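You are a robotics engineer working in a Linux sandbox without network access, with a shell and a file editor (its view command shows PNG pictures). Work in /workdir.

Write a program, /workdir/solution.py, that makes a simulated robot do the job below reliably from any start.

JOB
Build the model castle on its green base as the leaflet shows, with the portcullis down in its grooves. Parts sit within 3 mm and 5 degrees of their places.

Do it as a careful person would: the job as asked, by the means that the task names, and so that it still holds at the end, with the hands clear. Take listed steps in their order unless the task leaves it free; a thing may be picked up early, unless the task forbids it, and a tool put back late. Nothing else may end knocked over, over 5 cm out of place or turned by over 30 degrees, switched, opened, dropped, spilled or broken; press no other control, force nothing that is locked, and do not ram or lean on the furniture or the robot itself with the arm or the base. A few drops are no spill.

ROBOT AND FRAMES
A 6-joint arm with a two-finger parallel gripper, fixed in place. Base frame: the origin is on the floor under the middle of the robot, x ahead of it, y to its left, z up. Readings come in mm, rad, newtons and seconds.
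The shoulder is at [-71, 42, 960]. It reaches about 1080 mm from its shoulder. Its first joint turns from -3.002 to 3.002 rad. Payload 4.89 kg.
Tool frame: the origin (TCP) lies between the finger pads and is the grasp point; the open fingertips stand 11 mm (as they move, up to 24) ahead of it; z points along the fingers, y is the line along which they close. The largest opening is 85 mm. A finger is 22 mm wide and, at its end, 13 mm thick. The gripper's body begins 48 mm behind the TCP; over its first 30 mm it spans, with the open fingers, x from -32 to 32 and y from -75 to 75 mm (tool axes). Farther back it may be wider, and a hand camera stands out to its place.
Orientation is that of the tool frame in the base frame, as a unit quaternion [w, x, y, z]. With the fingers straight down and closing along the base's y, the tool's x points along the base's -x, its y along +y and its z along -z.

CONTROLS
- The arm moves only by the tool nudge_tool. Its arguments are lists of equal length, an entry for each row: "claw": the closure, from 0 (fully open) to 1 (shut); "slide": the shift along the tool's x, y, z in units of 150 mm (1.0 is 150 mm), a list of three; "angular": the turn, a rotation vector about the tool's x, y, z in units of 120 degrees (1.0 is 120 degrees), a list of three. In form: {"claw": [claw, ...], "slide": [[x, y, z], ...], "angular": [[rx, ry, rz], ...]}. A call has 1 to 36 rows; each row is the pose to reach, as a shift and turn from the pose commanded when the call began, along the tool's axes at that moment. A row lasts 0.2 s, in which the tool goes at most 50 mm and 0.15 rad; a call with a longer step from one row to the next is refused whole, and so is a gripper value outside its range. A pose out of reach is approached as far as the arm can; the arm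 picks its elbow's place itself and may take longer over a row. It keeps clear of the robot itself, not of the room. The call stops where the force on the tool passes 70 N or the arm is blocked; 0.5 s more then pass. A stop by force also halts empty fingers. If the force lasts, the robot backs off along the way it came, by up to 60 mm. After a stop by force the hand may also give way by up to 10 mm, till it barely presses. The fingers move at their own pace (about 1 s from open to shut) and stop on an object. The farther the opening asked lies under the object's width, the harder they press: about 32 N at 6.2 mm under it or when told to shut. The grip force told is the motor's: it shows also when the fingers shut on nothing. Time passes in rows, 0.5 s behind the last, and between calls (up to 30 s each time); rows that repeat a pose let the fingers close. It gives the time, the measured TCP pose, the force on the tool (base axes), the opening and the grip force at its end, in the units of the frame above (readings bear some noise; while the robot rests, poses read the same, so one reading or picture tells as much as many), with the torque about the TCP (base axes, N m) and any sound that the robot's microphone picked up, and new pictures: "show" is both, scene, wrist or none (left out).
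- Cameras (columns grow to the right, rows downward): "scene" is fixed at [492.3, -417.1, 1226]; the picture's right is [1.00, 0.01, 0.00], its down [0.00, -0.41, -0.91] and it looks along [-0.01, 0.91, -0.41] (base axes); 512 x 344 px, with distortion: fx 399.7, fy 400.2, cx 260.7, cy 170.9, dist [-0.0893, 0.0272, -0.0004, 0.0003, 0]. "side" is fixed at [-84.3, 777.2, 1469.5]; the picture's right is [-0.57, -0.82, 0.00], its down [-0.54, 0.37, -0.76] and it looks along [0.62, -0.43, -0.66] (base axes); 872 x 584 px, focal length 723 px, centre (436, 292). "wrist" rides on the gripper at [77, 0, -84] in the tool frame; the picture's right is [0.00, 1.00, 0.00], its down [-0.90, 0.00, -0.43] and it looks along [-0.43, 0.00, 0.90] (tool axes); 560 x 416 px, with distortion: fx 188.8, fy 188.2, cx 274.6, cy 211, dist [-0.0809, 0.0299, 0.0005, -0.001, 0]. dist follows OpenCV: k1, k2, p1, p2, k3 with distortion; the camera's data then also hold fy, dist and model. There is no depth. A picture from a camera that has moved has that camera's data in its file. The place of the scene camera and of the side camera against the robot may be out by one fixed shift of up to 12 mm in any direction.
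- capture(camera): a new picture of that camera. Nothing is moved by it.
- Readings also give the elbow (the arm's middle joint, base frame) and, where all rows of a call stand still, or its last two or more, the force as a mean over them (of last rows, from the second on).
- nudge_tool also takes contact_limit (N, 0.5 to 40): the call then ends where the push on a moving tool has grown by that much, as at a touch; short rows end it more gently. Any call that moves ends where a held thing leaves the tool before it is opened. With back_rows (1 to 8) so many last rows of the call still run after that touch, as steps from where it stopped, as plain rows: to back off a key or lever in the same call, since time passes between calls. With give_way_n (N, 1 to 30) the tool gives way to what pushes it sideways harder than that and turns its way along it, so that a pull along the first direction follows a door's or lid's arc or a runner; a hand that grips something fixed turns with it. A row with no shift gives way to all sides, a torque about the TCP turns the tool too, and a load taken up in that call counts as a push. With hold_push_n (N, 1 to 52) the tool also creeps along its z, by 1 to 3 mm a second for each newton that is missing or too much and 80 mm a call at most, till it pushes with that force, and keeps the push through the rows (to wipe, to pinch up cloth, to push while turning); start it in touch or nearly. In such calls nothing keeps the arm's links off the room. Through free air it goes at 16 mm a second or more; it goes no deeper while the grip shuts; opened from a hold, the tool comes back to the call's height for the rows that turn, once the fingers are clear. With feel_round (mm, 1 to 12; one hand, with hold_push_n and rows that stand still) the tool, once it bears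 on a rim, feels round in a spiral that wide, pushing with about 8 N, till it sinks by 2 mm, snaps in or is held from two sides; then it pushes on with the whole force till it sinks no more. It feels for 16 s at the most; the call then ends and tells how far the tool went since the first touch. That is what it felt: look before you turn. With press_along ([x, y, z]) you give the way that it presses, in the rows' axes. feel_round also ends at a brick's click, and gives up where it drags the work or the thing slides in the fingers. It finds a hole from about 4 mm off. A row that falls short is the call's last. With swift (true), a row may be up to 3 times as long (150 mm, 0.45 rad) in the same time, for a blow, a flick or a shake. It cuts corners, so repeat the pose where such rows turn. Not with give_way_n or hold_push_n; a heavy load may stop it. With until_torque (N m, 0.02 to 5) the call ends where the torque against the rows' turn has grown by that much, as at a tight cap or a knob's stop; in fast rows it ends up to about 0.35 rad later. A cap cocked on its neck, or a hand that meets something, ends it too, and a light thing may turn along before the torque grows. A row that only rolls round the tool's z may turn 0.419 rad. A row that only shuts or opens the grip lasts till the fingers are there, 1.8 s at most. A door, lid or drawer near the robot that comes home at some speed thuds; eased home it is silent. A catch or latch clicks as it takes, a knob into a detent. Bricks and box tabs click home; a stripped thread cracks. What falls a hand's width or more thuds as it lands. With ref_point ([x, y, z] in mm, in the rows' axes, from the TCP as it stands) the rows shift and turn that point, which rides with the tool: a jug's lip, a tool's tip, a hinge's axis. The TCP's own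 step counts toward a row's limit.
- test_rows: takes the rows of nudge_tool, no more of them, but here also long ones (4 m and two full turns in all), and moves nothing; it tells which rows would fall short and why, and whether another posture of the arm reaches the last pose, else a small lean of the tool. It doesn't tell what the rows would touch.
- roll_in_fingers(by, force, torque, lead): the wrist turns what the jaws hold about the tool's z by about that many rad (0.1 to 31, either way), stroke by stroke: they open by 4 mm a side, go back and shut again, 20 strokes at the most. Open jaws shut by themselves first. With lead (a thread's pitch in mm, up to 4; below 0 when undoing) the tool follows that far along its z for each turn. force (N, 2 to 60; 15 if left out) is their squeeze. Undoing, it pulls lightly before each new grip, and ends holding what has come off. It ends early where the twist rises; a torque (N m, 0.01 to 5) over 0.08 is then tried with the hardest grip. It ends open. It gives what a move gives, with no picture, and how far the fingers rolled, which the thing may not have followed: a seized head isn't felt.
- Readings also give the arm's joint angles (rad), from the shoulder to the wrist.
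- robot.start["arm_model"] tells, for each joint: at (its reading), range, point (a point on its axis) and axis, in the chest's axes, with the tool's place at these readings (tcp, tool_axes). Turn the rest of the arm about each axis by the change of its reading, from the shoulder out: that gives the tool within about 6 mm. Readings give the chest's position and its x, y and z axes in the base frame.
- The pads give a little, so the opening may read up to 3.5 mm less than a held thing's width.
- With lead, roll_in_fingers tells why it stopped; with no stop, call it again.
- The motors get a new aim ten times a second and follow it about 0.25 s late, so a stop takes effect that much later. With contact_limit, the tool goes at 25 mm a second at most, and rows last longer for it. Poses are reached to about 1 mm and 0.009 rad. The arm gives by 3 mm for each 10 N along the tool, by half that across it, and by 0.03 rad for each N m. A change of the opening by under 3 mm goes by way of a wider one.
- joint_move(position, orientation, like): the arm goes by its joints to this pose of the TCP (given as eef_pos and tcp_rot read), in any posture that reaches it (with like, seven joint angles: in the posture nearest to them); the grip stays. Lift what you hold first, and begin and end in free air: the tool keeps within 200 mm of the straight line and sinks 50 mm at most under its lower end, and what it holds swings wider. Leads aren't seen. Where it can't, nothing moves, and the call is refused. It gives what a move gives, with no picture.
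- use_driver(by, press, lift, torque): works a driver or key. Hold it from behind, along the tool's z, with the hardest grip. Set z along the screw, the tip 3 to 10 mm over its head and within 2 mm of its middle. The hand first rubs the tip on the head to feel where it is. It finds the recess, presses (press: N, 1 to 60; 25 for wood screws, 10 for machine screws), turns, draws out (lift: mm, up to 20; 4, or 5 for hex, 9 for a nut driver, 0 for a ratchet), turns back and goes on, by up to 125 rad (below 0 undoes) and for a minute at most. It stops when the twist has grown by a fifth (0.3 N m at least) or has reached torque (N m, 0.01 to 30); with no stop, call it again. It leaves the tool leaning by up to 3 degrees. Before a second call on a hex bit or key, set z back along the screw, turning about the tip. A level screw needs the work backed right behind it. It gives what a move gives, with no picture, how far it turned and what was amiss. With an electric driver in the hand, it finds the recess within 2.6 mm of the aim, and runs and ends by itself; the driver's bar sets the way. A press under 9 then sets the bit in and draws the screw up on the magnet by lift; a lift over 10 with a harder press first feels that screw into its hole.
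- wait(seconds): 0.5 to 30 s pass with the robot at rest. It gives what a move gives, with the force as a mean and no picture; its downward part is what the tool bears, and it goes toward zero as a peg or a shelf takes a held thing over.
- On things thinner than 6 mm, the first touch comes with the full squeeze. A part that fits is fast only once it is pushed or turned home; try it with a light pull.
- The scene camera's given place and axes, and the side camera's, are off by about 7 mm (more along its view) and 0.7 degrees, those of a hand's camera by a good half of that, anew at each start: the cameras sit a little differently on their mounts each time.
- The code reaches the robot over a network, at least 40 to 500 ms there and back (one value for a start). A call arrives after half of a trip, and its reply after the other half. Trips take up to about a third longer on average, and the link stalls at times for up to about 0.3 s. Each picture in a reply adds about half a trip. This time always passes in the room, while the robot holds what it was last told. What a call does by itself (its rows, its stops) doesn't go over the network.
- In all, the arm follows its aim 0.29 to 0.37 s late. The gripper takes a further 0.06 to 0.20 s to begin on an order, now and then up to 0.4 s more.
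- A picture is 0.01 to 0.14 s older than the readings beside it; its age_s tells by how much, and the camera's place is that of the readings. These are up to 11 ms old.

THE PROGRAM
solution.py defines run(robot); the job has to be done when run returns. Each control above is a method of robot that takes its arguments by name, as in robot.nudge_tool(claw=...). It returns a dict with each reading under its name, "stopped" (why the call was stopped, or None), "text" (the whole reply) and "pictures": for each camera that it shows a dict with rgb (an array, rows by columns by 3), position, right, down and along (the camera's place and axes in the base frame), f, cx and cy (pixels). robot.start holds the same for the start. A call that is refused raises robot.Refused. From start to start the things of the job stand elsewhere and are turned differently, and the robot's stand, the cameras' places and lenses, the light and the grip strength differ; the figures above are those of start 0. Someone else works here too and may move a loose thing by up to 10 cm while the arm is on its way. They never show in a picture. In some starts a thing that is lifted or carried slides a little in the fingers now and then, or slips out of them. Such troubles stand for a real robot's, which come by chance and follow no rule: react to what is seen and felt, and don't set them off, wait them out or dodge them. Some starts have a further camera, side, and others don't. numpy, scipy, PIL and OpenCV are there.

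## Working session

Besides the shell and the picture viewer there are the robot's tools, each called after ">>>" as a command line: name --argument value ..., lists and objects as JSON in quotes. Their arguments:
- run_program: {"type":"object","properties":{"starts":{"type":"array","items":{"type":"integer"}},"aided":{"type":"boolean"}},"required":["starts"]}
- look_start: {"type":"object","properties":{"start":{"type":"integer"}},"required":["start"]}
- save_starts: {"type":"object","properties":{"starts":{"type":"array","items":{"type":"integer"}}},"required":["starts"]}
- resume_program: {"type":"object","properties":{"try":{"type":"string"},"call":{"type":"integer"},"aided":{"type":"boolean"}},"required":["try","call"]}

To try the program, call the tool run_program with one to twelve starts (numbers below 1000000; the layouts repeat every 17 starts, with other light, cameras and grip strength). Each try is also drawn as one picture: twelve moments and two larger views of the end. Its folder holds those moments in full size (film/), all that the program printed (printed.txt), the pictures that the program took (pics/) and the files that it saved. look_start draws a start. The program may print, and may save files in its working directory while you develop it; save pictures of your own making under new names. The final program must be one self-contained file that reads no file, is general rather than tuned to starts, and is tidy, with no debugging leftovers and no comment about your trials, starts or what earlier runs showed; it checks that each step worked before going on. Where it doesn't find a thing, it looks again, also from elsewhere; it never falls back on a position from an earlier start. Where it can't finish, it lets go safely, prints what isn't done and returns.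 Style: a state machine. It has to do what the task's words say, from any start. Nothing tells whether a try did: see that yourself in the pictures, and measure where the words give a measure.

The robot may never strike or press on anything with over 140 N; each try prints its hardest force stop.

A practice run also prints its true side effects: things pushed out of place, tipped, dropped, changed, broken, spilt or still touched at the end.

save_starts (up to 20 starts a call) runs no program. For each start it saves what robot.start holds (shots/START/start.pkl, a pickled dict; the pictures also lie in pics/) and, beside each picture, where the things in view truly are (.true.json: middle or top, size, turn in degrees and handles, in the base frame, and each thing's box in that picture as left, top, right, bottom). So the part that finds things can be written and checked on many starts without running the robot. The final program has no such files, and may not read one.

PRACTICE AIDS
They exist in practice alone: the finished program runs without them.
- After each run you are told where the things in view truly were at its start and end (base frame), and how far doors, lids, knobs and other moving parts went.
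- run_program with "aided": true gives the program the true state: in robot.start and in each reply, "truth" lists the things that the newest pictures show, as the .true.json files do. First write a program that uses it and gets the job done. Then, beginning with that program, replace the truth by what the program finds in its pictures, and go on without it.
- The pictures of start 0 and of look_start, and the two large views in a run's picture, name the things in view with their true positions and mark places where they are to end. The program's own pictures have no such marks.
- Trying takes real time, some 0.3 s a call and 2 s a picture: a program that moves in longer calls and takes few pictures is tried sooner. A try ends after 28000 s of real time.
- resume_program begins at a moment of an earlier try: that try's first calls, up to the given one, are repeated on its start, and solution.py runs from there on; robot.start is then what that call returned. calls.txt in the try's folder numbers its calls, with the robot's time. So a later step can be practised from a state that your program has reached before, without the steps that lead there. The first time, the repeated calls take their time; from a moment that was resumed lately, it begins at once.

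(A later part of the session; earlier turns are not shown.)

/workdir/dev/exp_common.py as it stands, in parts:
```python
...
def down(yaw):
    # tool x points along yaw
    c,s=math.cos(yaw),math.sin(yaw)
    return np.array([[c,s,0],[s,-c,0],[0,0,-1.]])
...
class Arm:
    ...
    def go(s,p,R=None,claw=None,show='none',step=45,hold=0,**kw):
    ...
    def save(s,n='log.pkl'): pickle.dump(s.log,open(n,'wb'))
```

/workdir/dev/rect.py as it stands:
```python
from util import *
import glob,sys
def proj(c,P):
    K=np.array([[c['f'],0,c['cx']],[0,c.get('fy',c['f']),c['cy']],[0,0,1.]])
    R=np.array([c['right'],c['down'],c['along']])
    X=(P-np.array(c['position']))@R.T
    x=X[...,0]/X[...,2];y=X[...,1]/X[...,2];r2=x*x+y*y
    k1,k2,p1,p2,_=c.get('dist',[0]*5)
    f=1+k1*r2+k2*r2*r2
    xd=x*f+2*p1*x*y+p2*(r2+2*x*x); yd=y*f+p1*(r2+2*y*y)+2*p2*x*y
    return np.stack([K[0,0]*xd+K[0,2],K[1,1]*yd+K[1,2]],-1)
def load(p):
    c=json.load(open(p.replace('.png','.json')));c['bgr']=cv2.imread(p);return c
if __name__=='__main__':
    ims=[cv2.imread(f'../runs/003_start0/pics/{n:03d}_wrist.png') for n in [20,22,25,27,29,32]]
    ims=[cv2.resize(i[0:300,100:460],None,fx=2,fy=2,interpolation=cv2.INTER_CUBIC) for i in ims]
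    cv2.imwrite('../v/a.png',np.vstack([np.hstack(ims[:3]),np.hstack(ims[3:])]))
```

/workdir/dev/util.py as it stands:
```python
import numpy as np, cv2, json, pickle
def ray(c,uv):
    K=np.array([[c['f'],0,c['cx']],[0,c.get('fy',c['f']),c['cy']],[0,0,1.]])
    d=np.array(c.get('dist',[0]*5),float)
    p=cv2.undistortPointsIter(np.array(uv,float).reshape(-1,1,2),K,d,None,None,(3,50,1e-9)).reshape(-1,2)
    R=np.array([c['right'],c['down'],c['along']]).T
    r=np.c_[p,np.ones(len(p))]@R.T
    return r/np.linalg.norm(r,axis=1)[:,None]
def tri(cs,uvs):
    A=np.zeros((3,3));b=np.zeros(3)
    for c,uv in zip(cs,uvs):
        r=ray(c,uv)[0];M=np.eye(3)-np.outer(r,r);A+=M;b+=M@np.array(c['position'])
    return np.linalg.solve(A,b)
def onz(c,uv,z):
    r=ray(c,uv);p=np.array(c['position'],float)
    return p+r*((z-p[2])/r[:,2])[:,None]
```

View /workdir/v/a.png

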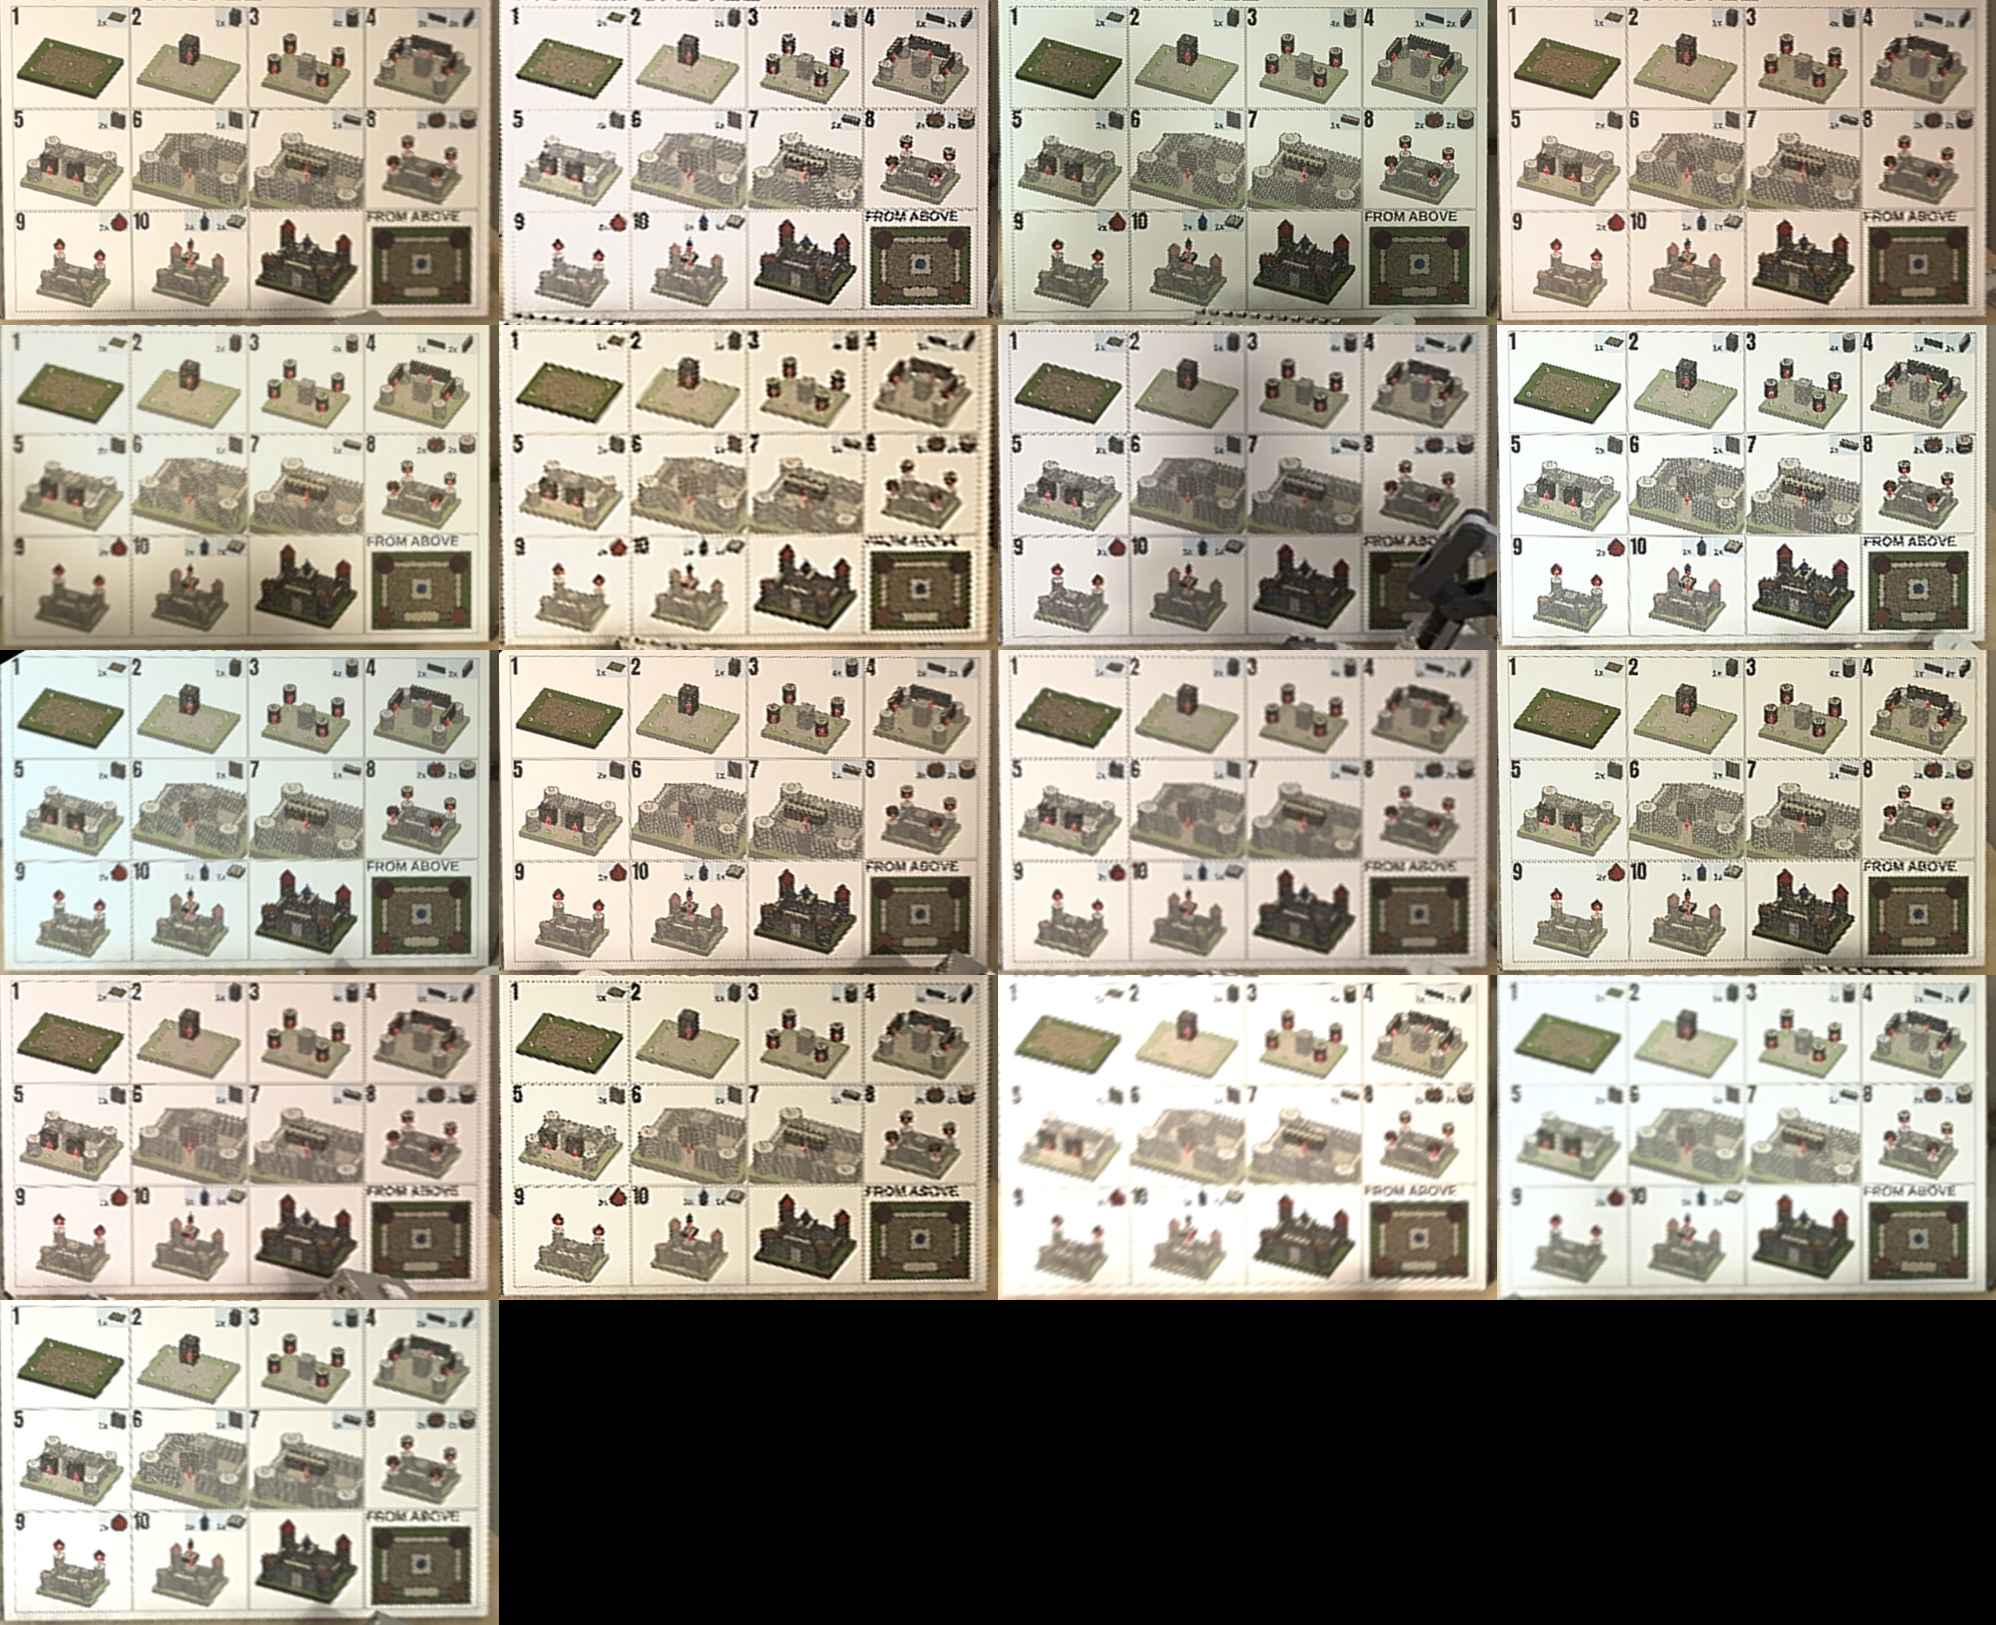

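```bash
cd /workdir; cat dev/exp_common.py > solution.py; cat >> solution.py <<'E'
def run(robot):
    a=Arm(robot)
    B=np.array([484,357,740.]); ex=np.array([.7071,-.7071,0]); ey=np.array([.7071,.7071,0]); ez=np.array([0,0,1.])
    R=down(math.radians(225))
    a.go(B+ez*230+ey*20,R,hold=2)
    def look(tag,p,R):
        r=a.go(p,R,hold=2,show='wrist'); a.log.append((tag,r))
        if r['stopped']: raise SystemExit
    for yaw in [225,315,360+20,315,225,135,85,135]:
        R=down(math.radians(yaw))
        for h in (110,45):
            look('base',B+ez*h-R[:,0]*40,R)
    R=down(math.radians(225))
    a.go(B+ez*100,R)
    for u,v in [(-80,-55),(80,-55),(80,55),(-80,55)]:
        look('base',B+ex*u+ey*v+ez*45-R[:,0]*40,R)
    a.go(a.p+ez*60)
    parts=[('keep',646,520,100),('roof',632,409,85),('turret',594,535,95),('lintel',576,482,85),('port',343,478,75),('pier',510,573,80),('pier2',662,240,80),('swall',361,564,75),('lwall',600,588,95),('tall',748,376,80),('short',740,274,80),('cone',427,527,75),('batt',258,478,45)]
    yaws=[115,185,255,325,370]
    for n,x,y,h in parts:
        a.go([x,y,850])
        for yaw in yaws:
            R=down(math.radians(yaw))
            look(n,[x,y,740+h],R)
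        yaws=yaws[::-1]
        a.go([x,y,850])
    a.save()
E
```

```text
(no output)
```

>>> run_program --starts '[0]'

```text
start 0: the program ran to its end; ended at 267 s after 114 calls; force stops 0; side effects: none; picture: runs/005_start0/film.png
truly, at the start (base frame, mm): castle base middle [484.0, 357.0, 752.0], turned -45.0 degrees; tall tower drum middle [426.0, 617.0, 768.0], turned 33.0 degrees; tall tower drum middle [485.0, 646.0, 768.0], turned 38.0 degrees; tall tower drum middle [748.0, 376.0, 768.0], turned -28.0 degrees; tall tower drum middle [865.0, 380.0, 768.0], turned -141.0 degrees; short tower drum middle [393.0, 702.0, 757.0], turned 90.0 degrees; red cone roof middle [427.0, 527.0, 761.0], turned 54.0 degrees; round battlement middle [258.0, 478.0, 749.0], turned 45.0 degrees; short castle wall middle [361.0, 564.0, 761.0], turned -163.0 degrees; gate pier middle [510.0, 573.0, 767.0], turned 31.0 degrees; short tower drum middle [740.0, 274.0, 757.0], turned -39.0 degrees; red cone roof middle [681.0, 330.0, 761.0], turned -146.0 degrees; round battlement middle [565.0, 198.0, 749.0], turned -162.0 degrees; short castle wall middle [693.0, 190.0, 761.0], turned 54.0 degrees; gate pier middle [662.0, 240.0, 767.0], turned -34.0 degrees; long castle wall middle [600.0, 588.0, 761.0], turned 138.0 degrees
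truly, at the end (base frame, mm): castle base middle [484.0, 357.0, 752.0], turned -45.0 degrees; tall tower drum middle [426.0, 617.0, 768.0], turned 33.0 degrees; tall tower drum middle [485.0, 646.0, 768.0], turned 38.0 degrees; tall tower drum middle [748.0, 376.0, 768.0], turned -28.0 degrees; tall tower drum middle [865.0, 380.0, 768.0], turned -141.0 degrees; short tower drum middle [393.0, 702.0, 757.0], turned 90.0 degrees; red cone roof middle [427.0, 527.0, 761.0], turned 54.0 degrees; round battlement middle [258.0, 478.0, 749.0], turned 45.0 degrees; short castle wall middle [361.0, 564.0, 761.0], turned -163.0 degrees; gate pier middle [510.0, 573.0, 767.0], turned 31.0 degrees; short tower drum middle [740.0, 274.0, 757.0], turned -39.0 degrees; red cone roof middle [681.0, 330.0, 761.0], turned -146.0 degrees; round battlement middle [565.0, 198.0, 749.0], turned -162.0 degrees; short castle wall middle [693.0, 190.0, 761.0], turned 54.0 degrees; gate pier middle [662.0, 240.0, 767.0], turned -34.0 degrees; long castle wall middle [600.0, 588.0, 761.0], turned 138.0 degrees
0.] err [ 1.9 -4.1 -0.5] [-0.14 -0.07 -4.62] F [-0.9, 0.3, 0.1] w 85.1 None t 228.8 [0.194, 0.75, 0.0, 1.384, 2.135, 1.573, -2.258]
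go [740. 274. 820.] err [ 1.8 -4.  -0.5] [-0.1  -0.12 -4.73] F [-0.1, 0.3, 0.4] w 85.1 None t 231.2 [0.194, 0.749, 0.0, 1.386, 2.136, 1.573, -3.04]
go [740. 274. 850.] err [ 1.3 -4.  -0.2] [-0.1  -0.12 -4.73] F [-0.4, 1.6, 0.3] w 85.1 None t 232.3 [0.194, 0.712, 0.0, 1.365, 2.079, 1.573, -3.04]
go [427. 527. 850.] err [22.4 20.  -1.3] [-0.11 -0.01 -4.73] F [0.8, 0.6, 0.4] w 85.1 None t 235.8 [0.752, 0.588, 0.0, 1.588, 2.175, 1.573, -2.482]
go [427. 527. 815.] err [22.4 20.1 -1.8] [-0.1  -0.12 -4.73] F [0.2, -0.3, 0.3] w 85.1 None t 238.1 [0.752, 0.637, 0.0, 1.611, 2.25, 1.573, -2.482]
go [427. 527. 815.] err [23.2 19.3 -1.6] [-0.03 -0.11 -4.62] F [0.6, 0.4, -0.1] w 85.1 None t 240.5 [0.75, 0.637, 0.0, 1.613, 2.25, 1.573, -1.7]
go [427. 527. 815.] err [23.2 19.4 -1.5] [-0.16  0.02 -4.28] F [-0.4, -0.1, -0.4] w 85.1 None t 243.6 [0.75, 0.637, 0.0, 1.613, 2.25, 1.573, -0.483]
go [427. 527. 815.] err [23.4 19.8 -1.3] [-0.11 -0.   -4.43] F [0.3, -0.2, -0.1] w 85.1 None t 246.6 [0.75, 0.639, 0.0, 1.609, 2.246, 1.573, 0.742]
go [427. 527. 815.] err [22.5 20.  -1.6] [-0.04  0.16 -4.32] F [0.3, -0.7, -0.6] w 85.1 None t 249.6 [0.75, 0.639, 0.0, 1.611, 2.246, 1.569, 1.96]
go [427. 527. 850.] err [22.4 19.8 -1.6] [-0.32 -0.07 -4.64] F [0.4, -0.5, 0.7] w 85.1 None t 250.7 [0.752, 0.59, 0.0, 1.585, 2.171, 1.574, 1.969]
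go [258. 478. 850.] err [19.3 33.9 -3.3] [-0.12 -0.19 -4.64] F [-0.3, -0.4, -0.1] w 85.1 None t 252.2 [0.929, 0.37, 0.0, 1.951, 2.32, 1.576, 2.143]
go [258. 478. 785.] err [19.7 32.9 -2.8] [-0.25  0.03 -4.64] F [-0.4, 0.4, -0.2] w 85.1 None t 253.8 [0.925, 0.49, 0.0, 1.993, 2.478, 1.573, 2.142]
go [258. 478. 785.] err [19.6 32.8 -1.7] [-0.1  -0.23 -4.66] F [-0.3, 0.2, -0.2] w 85.1 None t 256.9 [0.927, 0.487, 0.0, 1.997, 2.485, 1.574, 0.92]
go [258. 478. 785.] err [20.2 32.9 -1.6] [-0.18 -0.14 -4.54] F [-0.3, 0.7, -1.1] w 85.1 None t 259.9 [0.925, 0.489, 0.0, 1.995, 2.482, 1.574, -0.304]
go [258. 478. 785.] err [19.8 33.1 -1.7] [-0.25 -0.04 -4.52] F [0.1, 0.1, 0.6] w 85.1 None t 263.0 [0.927, 0.489, 0.0, 1.991, 2.478, 1.574, -1.525]
go [258. 478. 785.] err [19.8 33.  -1.8] [-0.21 -0.25 -4.5 ] F [-0.2, -0.3, -0.3] w 85.1 None t 265.4 [0.927, 0.489, 0.0, 1.993, 2.482, 1.576, -2.311]
go [258. 478. 850.] err [19.8 34.  -2. ] [-0.2  -0.36 -4.5 ] F [0.7, 0.0, 0.4] w 85.1 None t 266.7 [0.929, 0.368, 0.0, 1.951, 2.32, 1.576, -2.309]
```

```bash
cd /workdir; ls runs; grep -c . runs/005*/printed.txt; grep stopped runs/005*/printed.txt | head -3
```

```text
002_start1
003_start0
004_start0
005_start0
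114
```

```bash
cd /workdir/dev; cat > crops.py <<'E'
from rect import *
import sys
L=pickle.load(open('../runs/005_start0/log.pkl','rb'))
parts={'keep':(646,520,30),'roof':(632,409,8),'turret':(594,535,20),'lintel':(576,482,10),'port':(343,478,25),'pier':(510,573,28),'pier2':(662,240,28),'swall':(361,564,20),'lwall':(600,588,20),'tall':(748,376,28),'short':(740,274,17),'cone':(427,527,20),'batt':(258,478,10)}
def sheet(names,out,half=50,z=4):
    rows=[]
    for n in names:
        x,y,h=parts[n];row=[]
        for t,r in L:
            if t!=n: continue
            c=r['pictures']['wrist'];u,v=proj(c,np.array([x,y,740.+h]))
            M=np.array([[z,0,-(u-half)*z],[0,z,-(v-half)*z]])
            im=cv2.warpAffine(c['rgb'][...,::-1],M,(2*half*z,2*half*z),flags=cv2.INTER_LANCZOS4)
            row.append((255*(im/255.)**.75).astype(np.uint8))
        rows.append(np.hstack(row))
    cv2.imwrite(out,np.vstack(rows))
if __name__=='__main__':
    sheet(['keep','roof','turret','lintel'],'../v/a.png')
    sheet(['port','pier','pier2','swall'],'../v/b.png')
    sheet(['lwall','tall','short','cone'],'../v/c.png')
    b=[r for t,r in L if t=='base']
    cv2.imwrite('../v/d.png',np.vstack([np.hstack([cv2.resize(b[i]['pictures']['wrist']['rgb'][...,::-1],None,fx=1.7,fy=1.7,interpolation=cv2.INTER_CUBIC) for i in ii]) for ii in [(0,1),(4,5)]]))
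E
python3 crops.py
```

```text
(no output)
```

View /workdir/v/a.png

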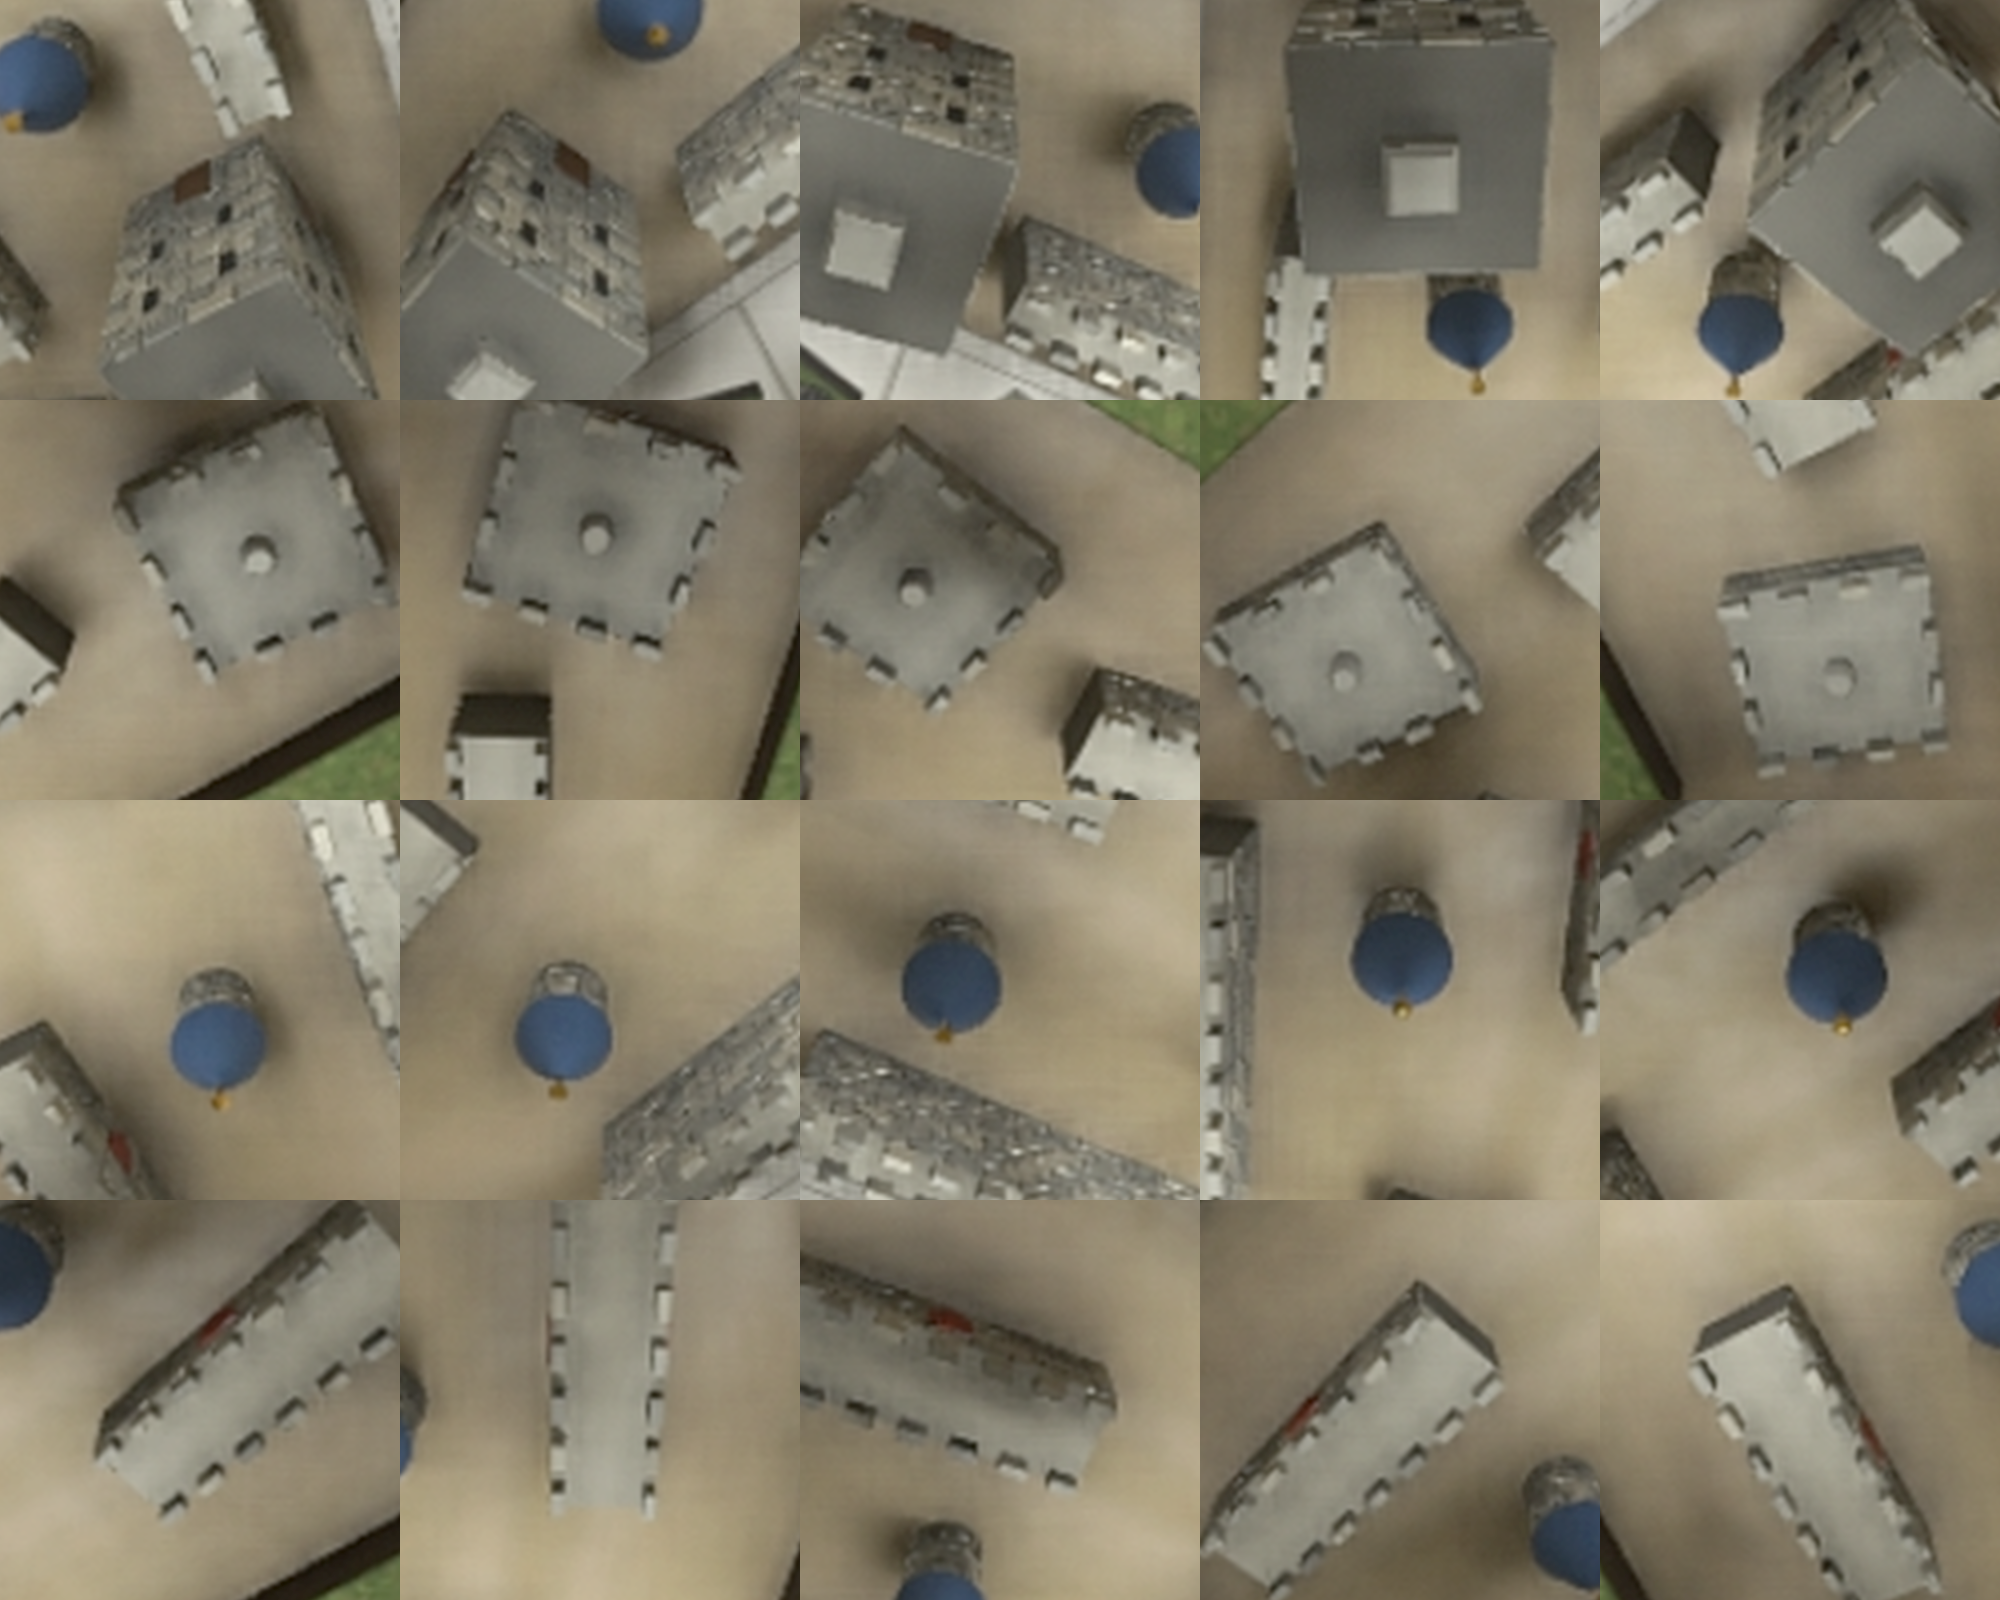

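View /workdir/v/b.png

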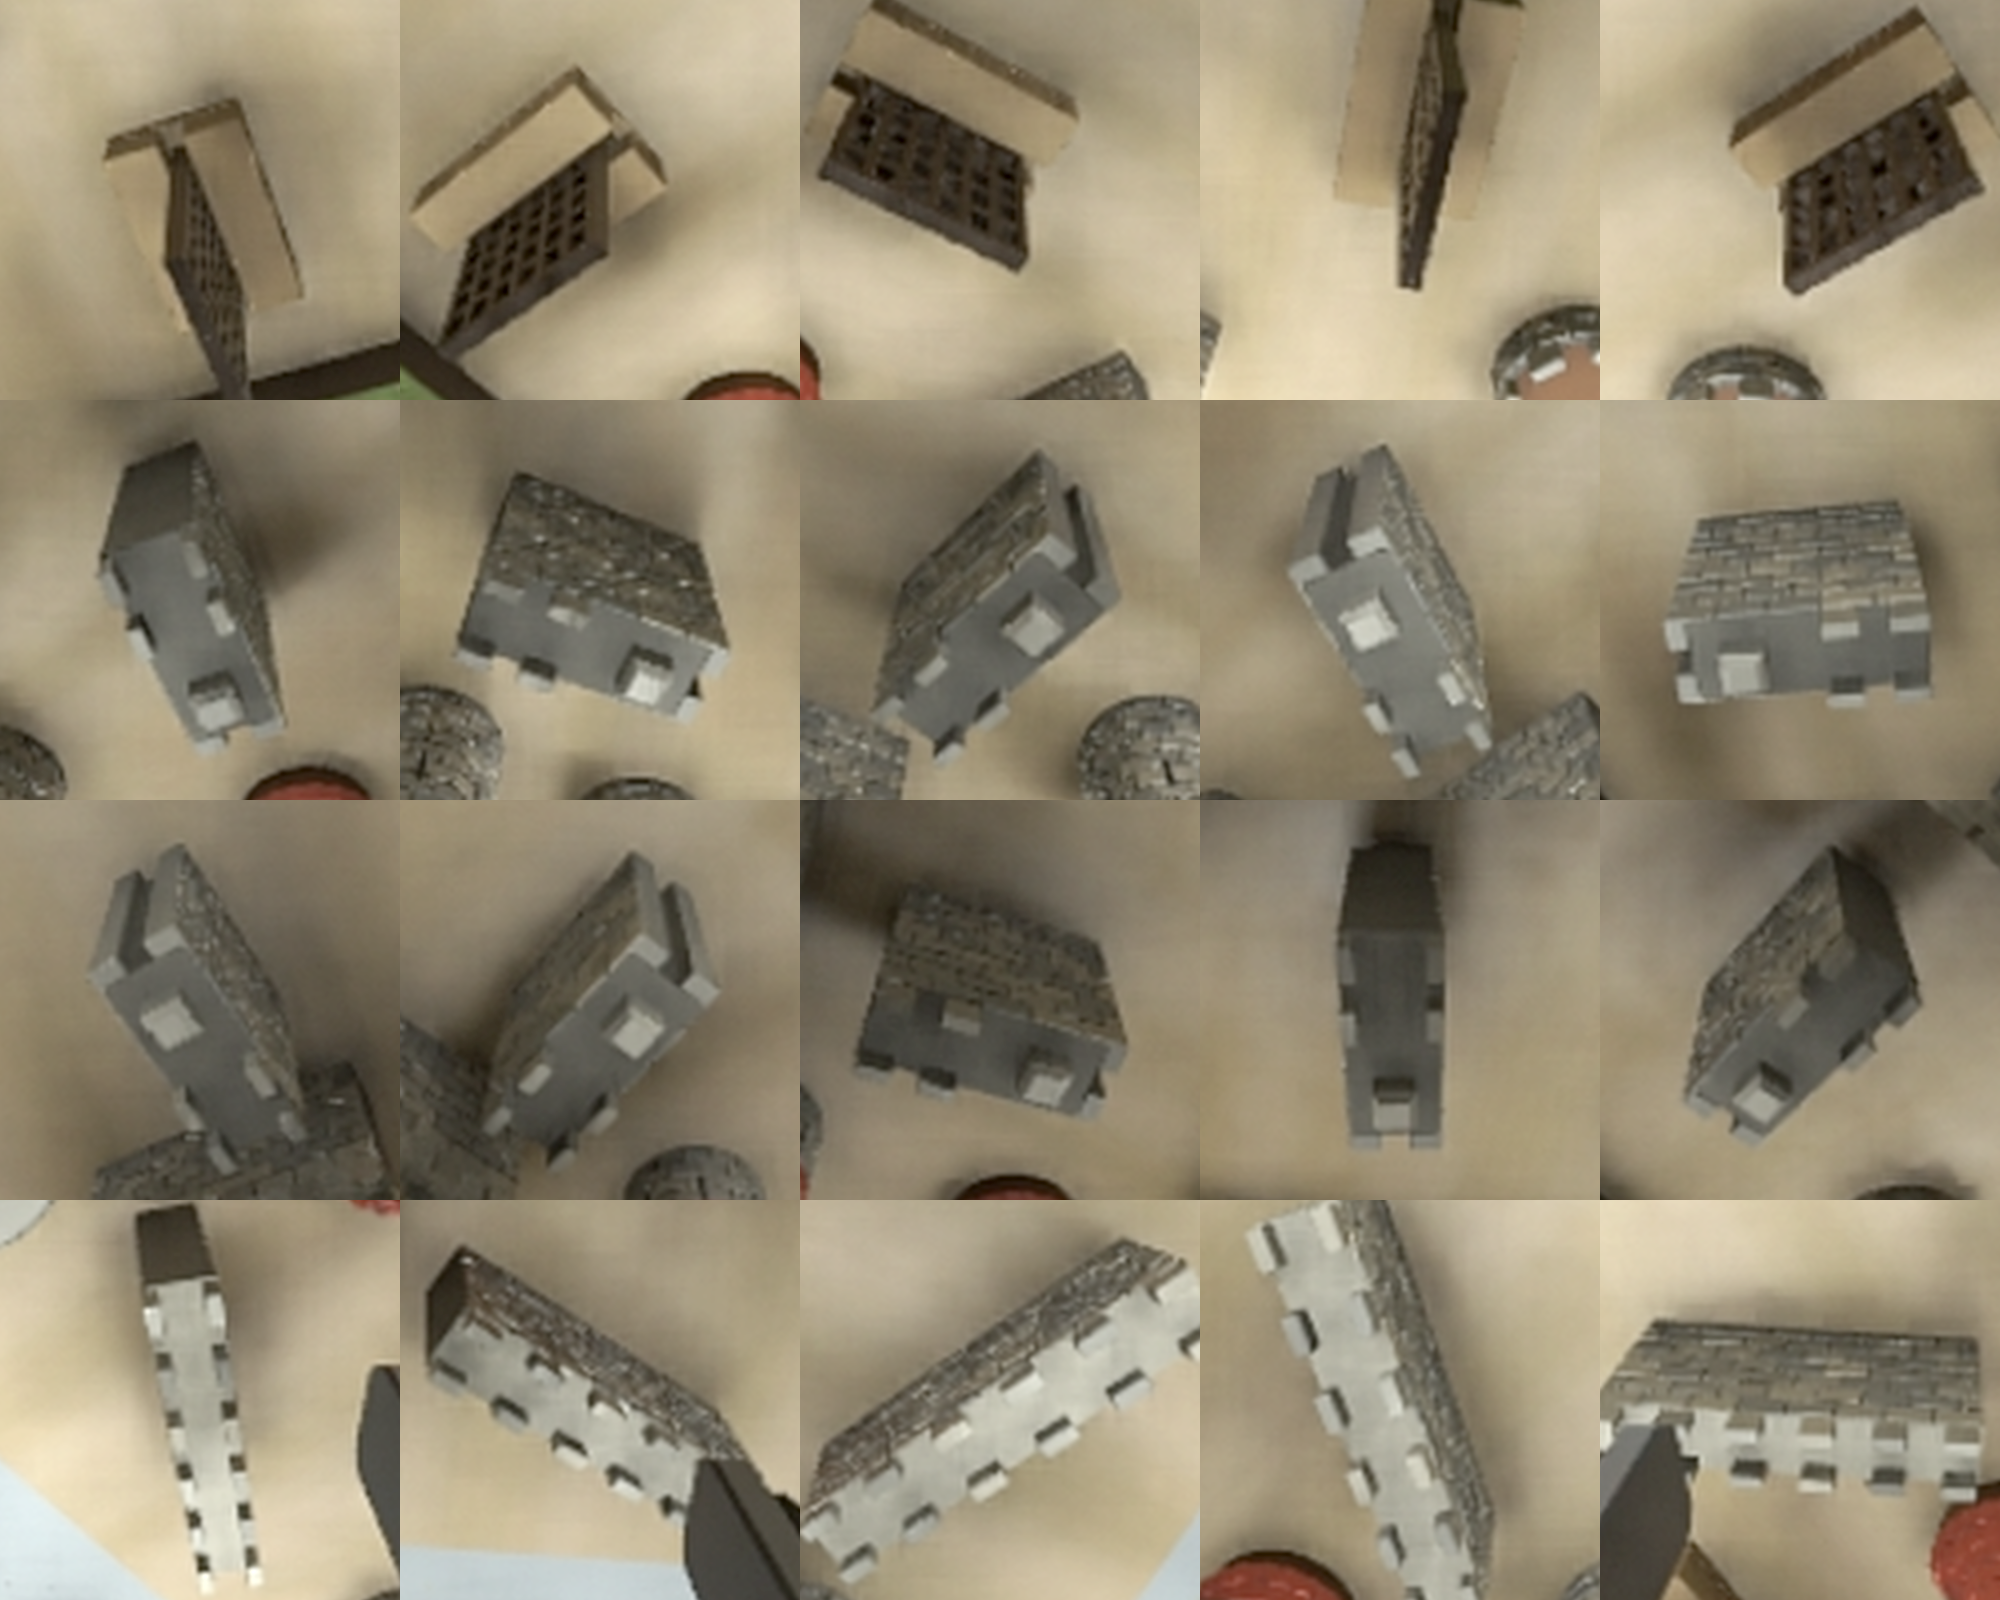

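View /workdir/v/d.png

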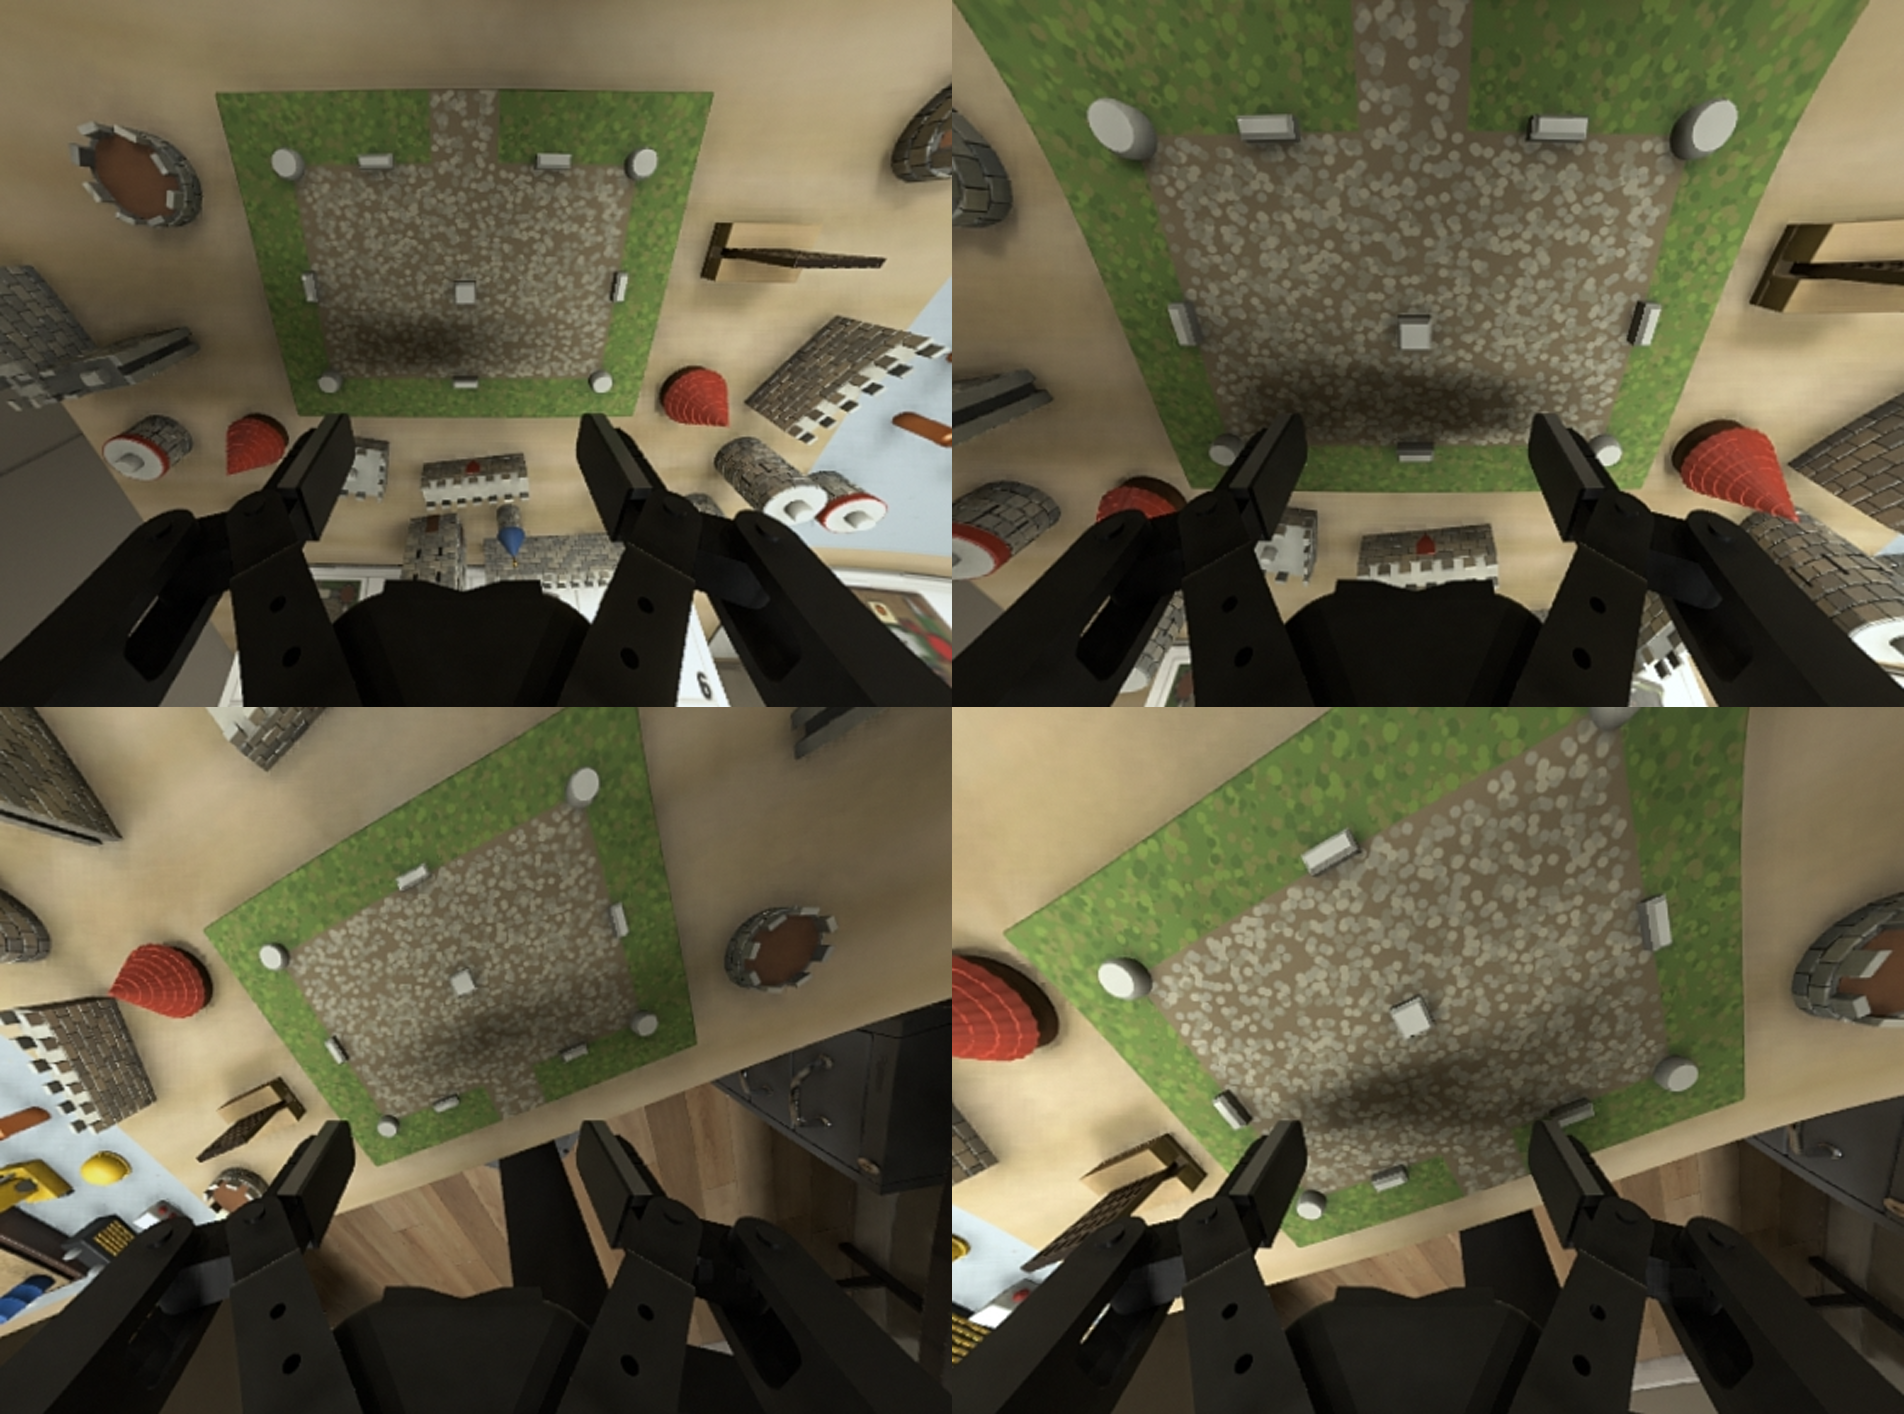

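```bash
cd /workdir/dev; cat > cal0.py <<'E'
from rect import *
from scipy.spatial.transform import Rotation as Rot
from scipy.optimize import least_squares
L=pickle.load(open('../runs/005_start0/log.pkl','rb'))
def corr(c,x):
    R=np.array([c['right'],c['down'],c['along']]).T
    U,_,V=np.linalg.svd(R);R=U@V
    d=dict(c);d['position']=c['position']+R@x[:3];R2=R@Rot.from_rotvec(x[3:6]/200).as_matrix()
    d['right'],d['down'],d['along']=R2.T;return d
def q2R(q): return Rot.from_quat([q[1],q[2],q[3],q[0]]).as_matrix()
if __name__=='__main__':
  for t,r in L[:20:3]:
    c=r['pictures']['wrist'];Rt=q2R(r['tcp_rot'])
    print((Rt.T@(c['position']-r['eef_pos'])).round(2),(Rt.T@c['along']).round(4),(Rt.T@c['right']).round(4),c['age_s'])
  V=[r['pictures']['wrist'] for t,r in L if t=='base']
  sift=cv2.SIFT_create(contrastThreshold=.02)
  a=np.radians(-45);ex=np.array([np.cos(a),np.sin(a),0]);ey=np.array([-np.sin(a),np.cos(a),0])
  S=2;u,v=np.meshgrid(np.arange(-125,125,1/S),np.arange(100,-100,-1/S))
  x=np.zeros(7);x[6]=758
  def rectify(c,x):
    P=np.array([484,357,x[6]])+u[...,None]*ex+v[...,None]*ey
    m=proj(corr(c,x),P).astype(np.float32)
    return cv2.remap(c['rgb'],m,None,cv2.INTER_CUBIC),m
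  F=[]
  for c in V:
    im,m=rectify(c,x);k,d=sift.detectAndCompute(cv2.cvtColor(im,cv2.COLOR_RGB2GRAY),((abs(u)<110)&(abs(v)<85)&(m[...,1]<240)&(m[...,1]>3)).astype(np.uint8))
    p=np.array([q.pt for q in k],np.float32);F.append((p,d,cv2.remap(m,p[None],None,cv2.INTER_LINEAR)[0]))
  pairs=[]
  for i in range(len(V)):
    for j in range(i):
      ms=[a for a,b in cv2.BFMatcher().knnMatch(F[i][1],F[j][1],k=2) if a.distance<.7*b.distance and np.linalg.norm(F[i][0][a.queryIdx]-F[j][0][a.trainIdx])<40]
      if len(ms)>20: pairs.append((i,j,F[i][2][[m.queryIdx for m in ms]][::3],F[j][2][[m.trainIdx for m in ms]][::3]))
  def res(x):
    C=[corr(c,x) for c in V]
    return np.concatenate([(onz(C[i],a,x[6])-onz(C[j],b,x[6]))[:,:2].ravel() for i,j,a,b in pairs]+[[(x[6]-758)*10]])
  x=least_squares(res,x,loss='soft_l1',f_scale=.3).x
  print(x,np.median(abs(res(x))),len(res(x)))
  C=[corr(c,x) for c in V]
  for i,j,a,b in pairs:
    if j==0: print(i,j,len(a),np.median((onz(C[i],a,x[6])-onz(C[j],b,x[6]))[:,:2],0).round(2))
  np.save('x5.npy',x)
E
python3 cal0.py
```

```text
[ 75.94  -0.65 -84.5 ] [-4.295e-01  5.000e-04  9.031e-01] [ 5.e-04  1.e+00 -3.e-04] 0.039
[ 77.22  -0.55 -84.26] [-0.431  -0.      0.9023] [-2.3000e-03  1.0001e+00 -1.0000e-03] 0.023
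[ 77.21  -0.74 -84.74] [-4.315e-01 -9.000e-04  9.021e-01] [-9.e-04  1.e+00  4.e-04] 0.038
[ 76.21  -0.34 -84.38] [-0.4306  0.0014  0.9026] [-6.0e-04  1.0e+00 -1.8e-03] 0.046
[ 77.1    0.83 -84.36] [-0.4322 -0.0015  0.9018] [-1.6000e-03  1.0001e+00  8.0000e-04] 0.024
[ 76.1    0.75 -84.86] [-4.309e-01  5.000e-04  9.024e-01] [-1.e-04  1.e+00 -6.e-04] 0.021
[ 76.08  -0.48 -84.76] [-0.4302 -0.0018  0.9028] [-6.0e-04  1.0e+00  1.7e-03] 0.049
[ 1.33522954e+00 -5.42007589e-01  2.71988213e+00  8.09443258e-01
 -8.04866682e-01 -9.58527848e-02  7.54274852e+02] 0.15610308294031938 59461
1 0 262 [-0.17  0.05]
2 0 143 [0.02 0.13]
3 0 70 [-0.25  0.23]
4 0 155 [-0.18  0.19]
5 0 102 [-0.05 -0.04]
6 0 144 [-0.17  0.22]
7 0 70 [-0.33 -0.  ]
8 0 368 [-0.18  0.04]
9 0 258 [-0.27  0.42]
10 0 221 [-0.16  0.29]
11 0 171 [-0.38  0.1 ]
12 0 210 [-0.31  0.06]
13 0 172 [-0.29  0.18]
14 0 217 [-0.29  0.06]
15 0 164 [0.   0.18]
16 0 90 [-0.37  0.21]
17 0 116 [-0.31  0.27]
18 0 102 [-0.24  0.16]
19 0 75 [-0.27  0.28]
```

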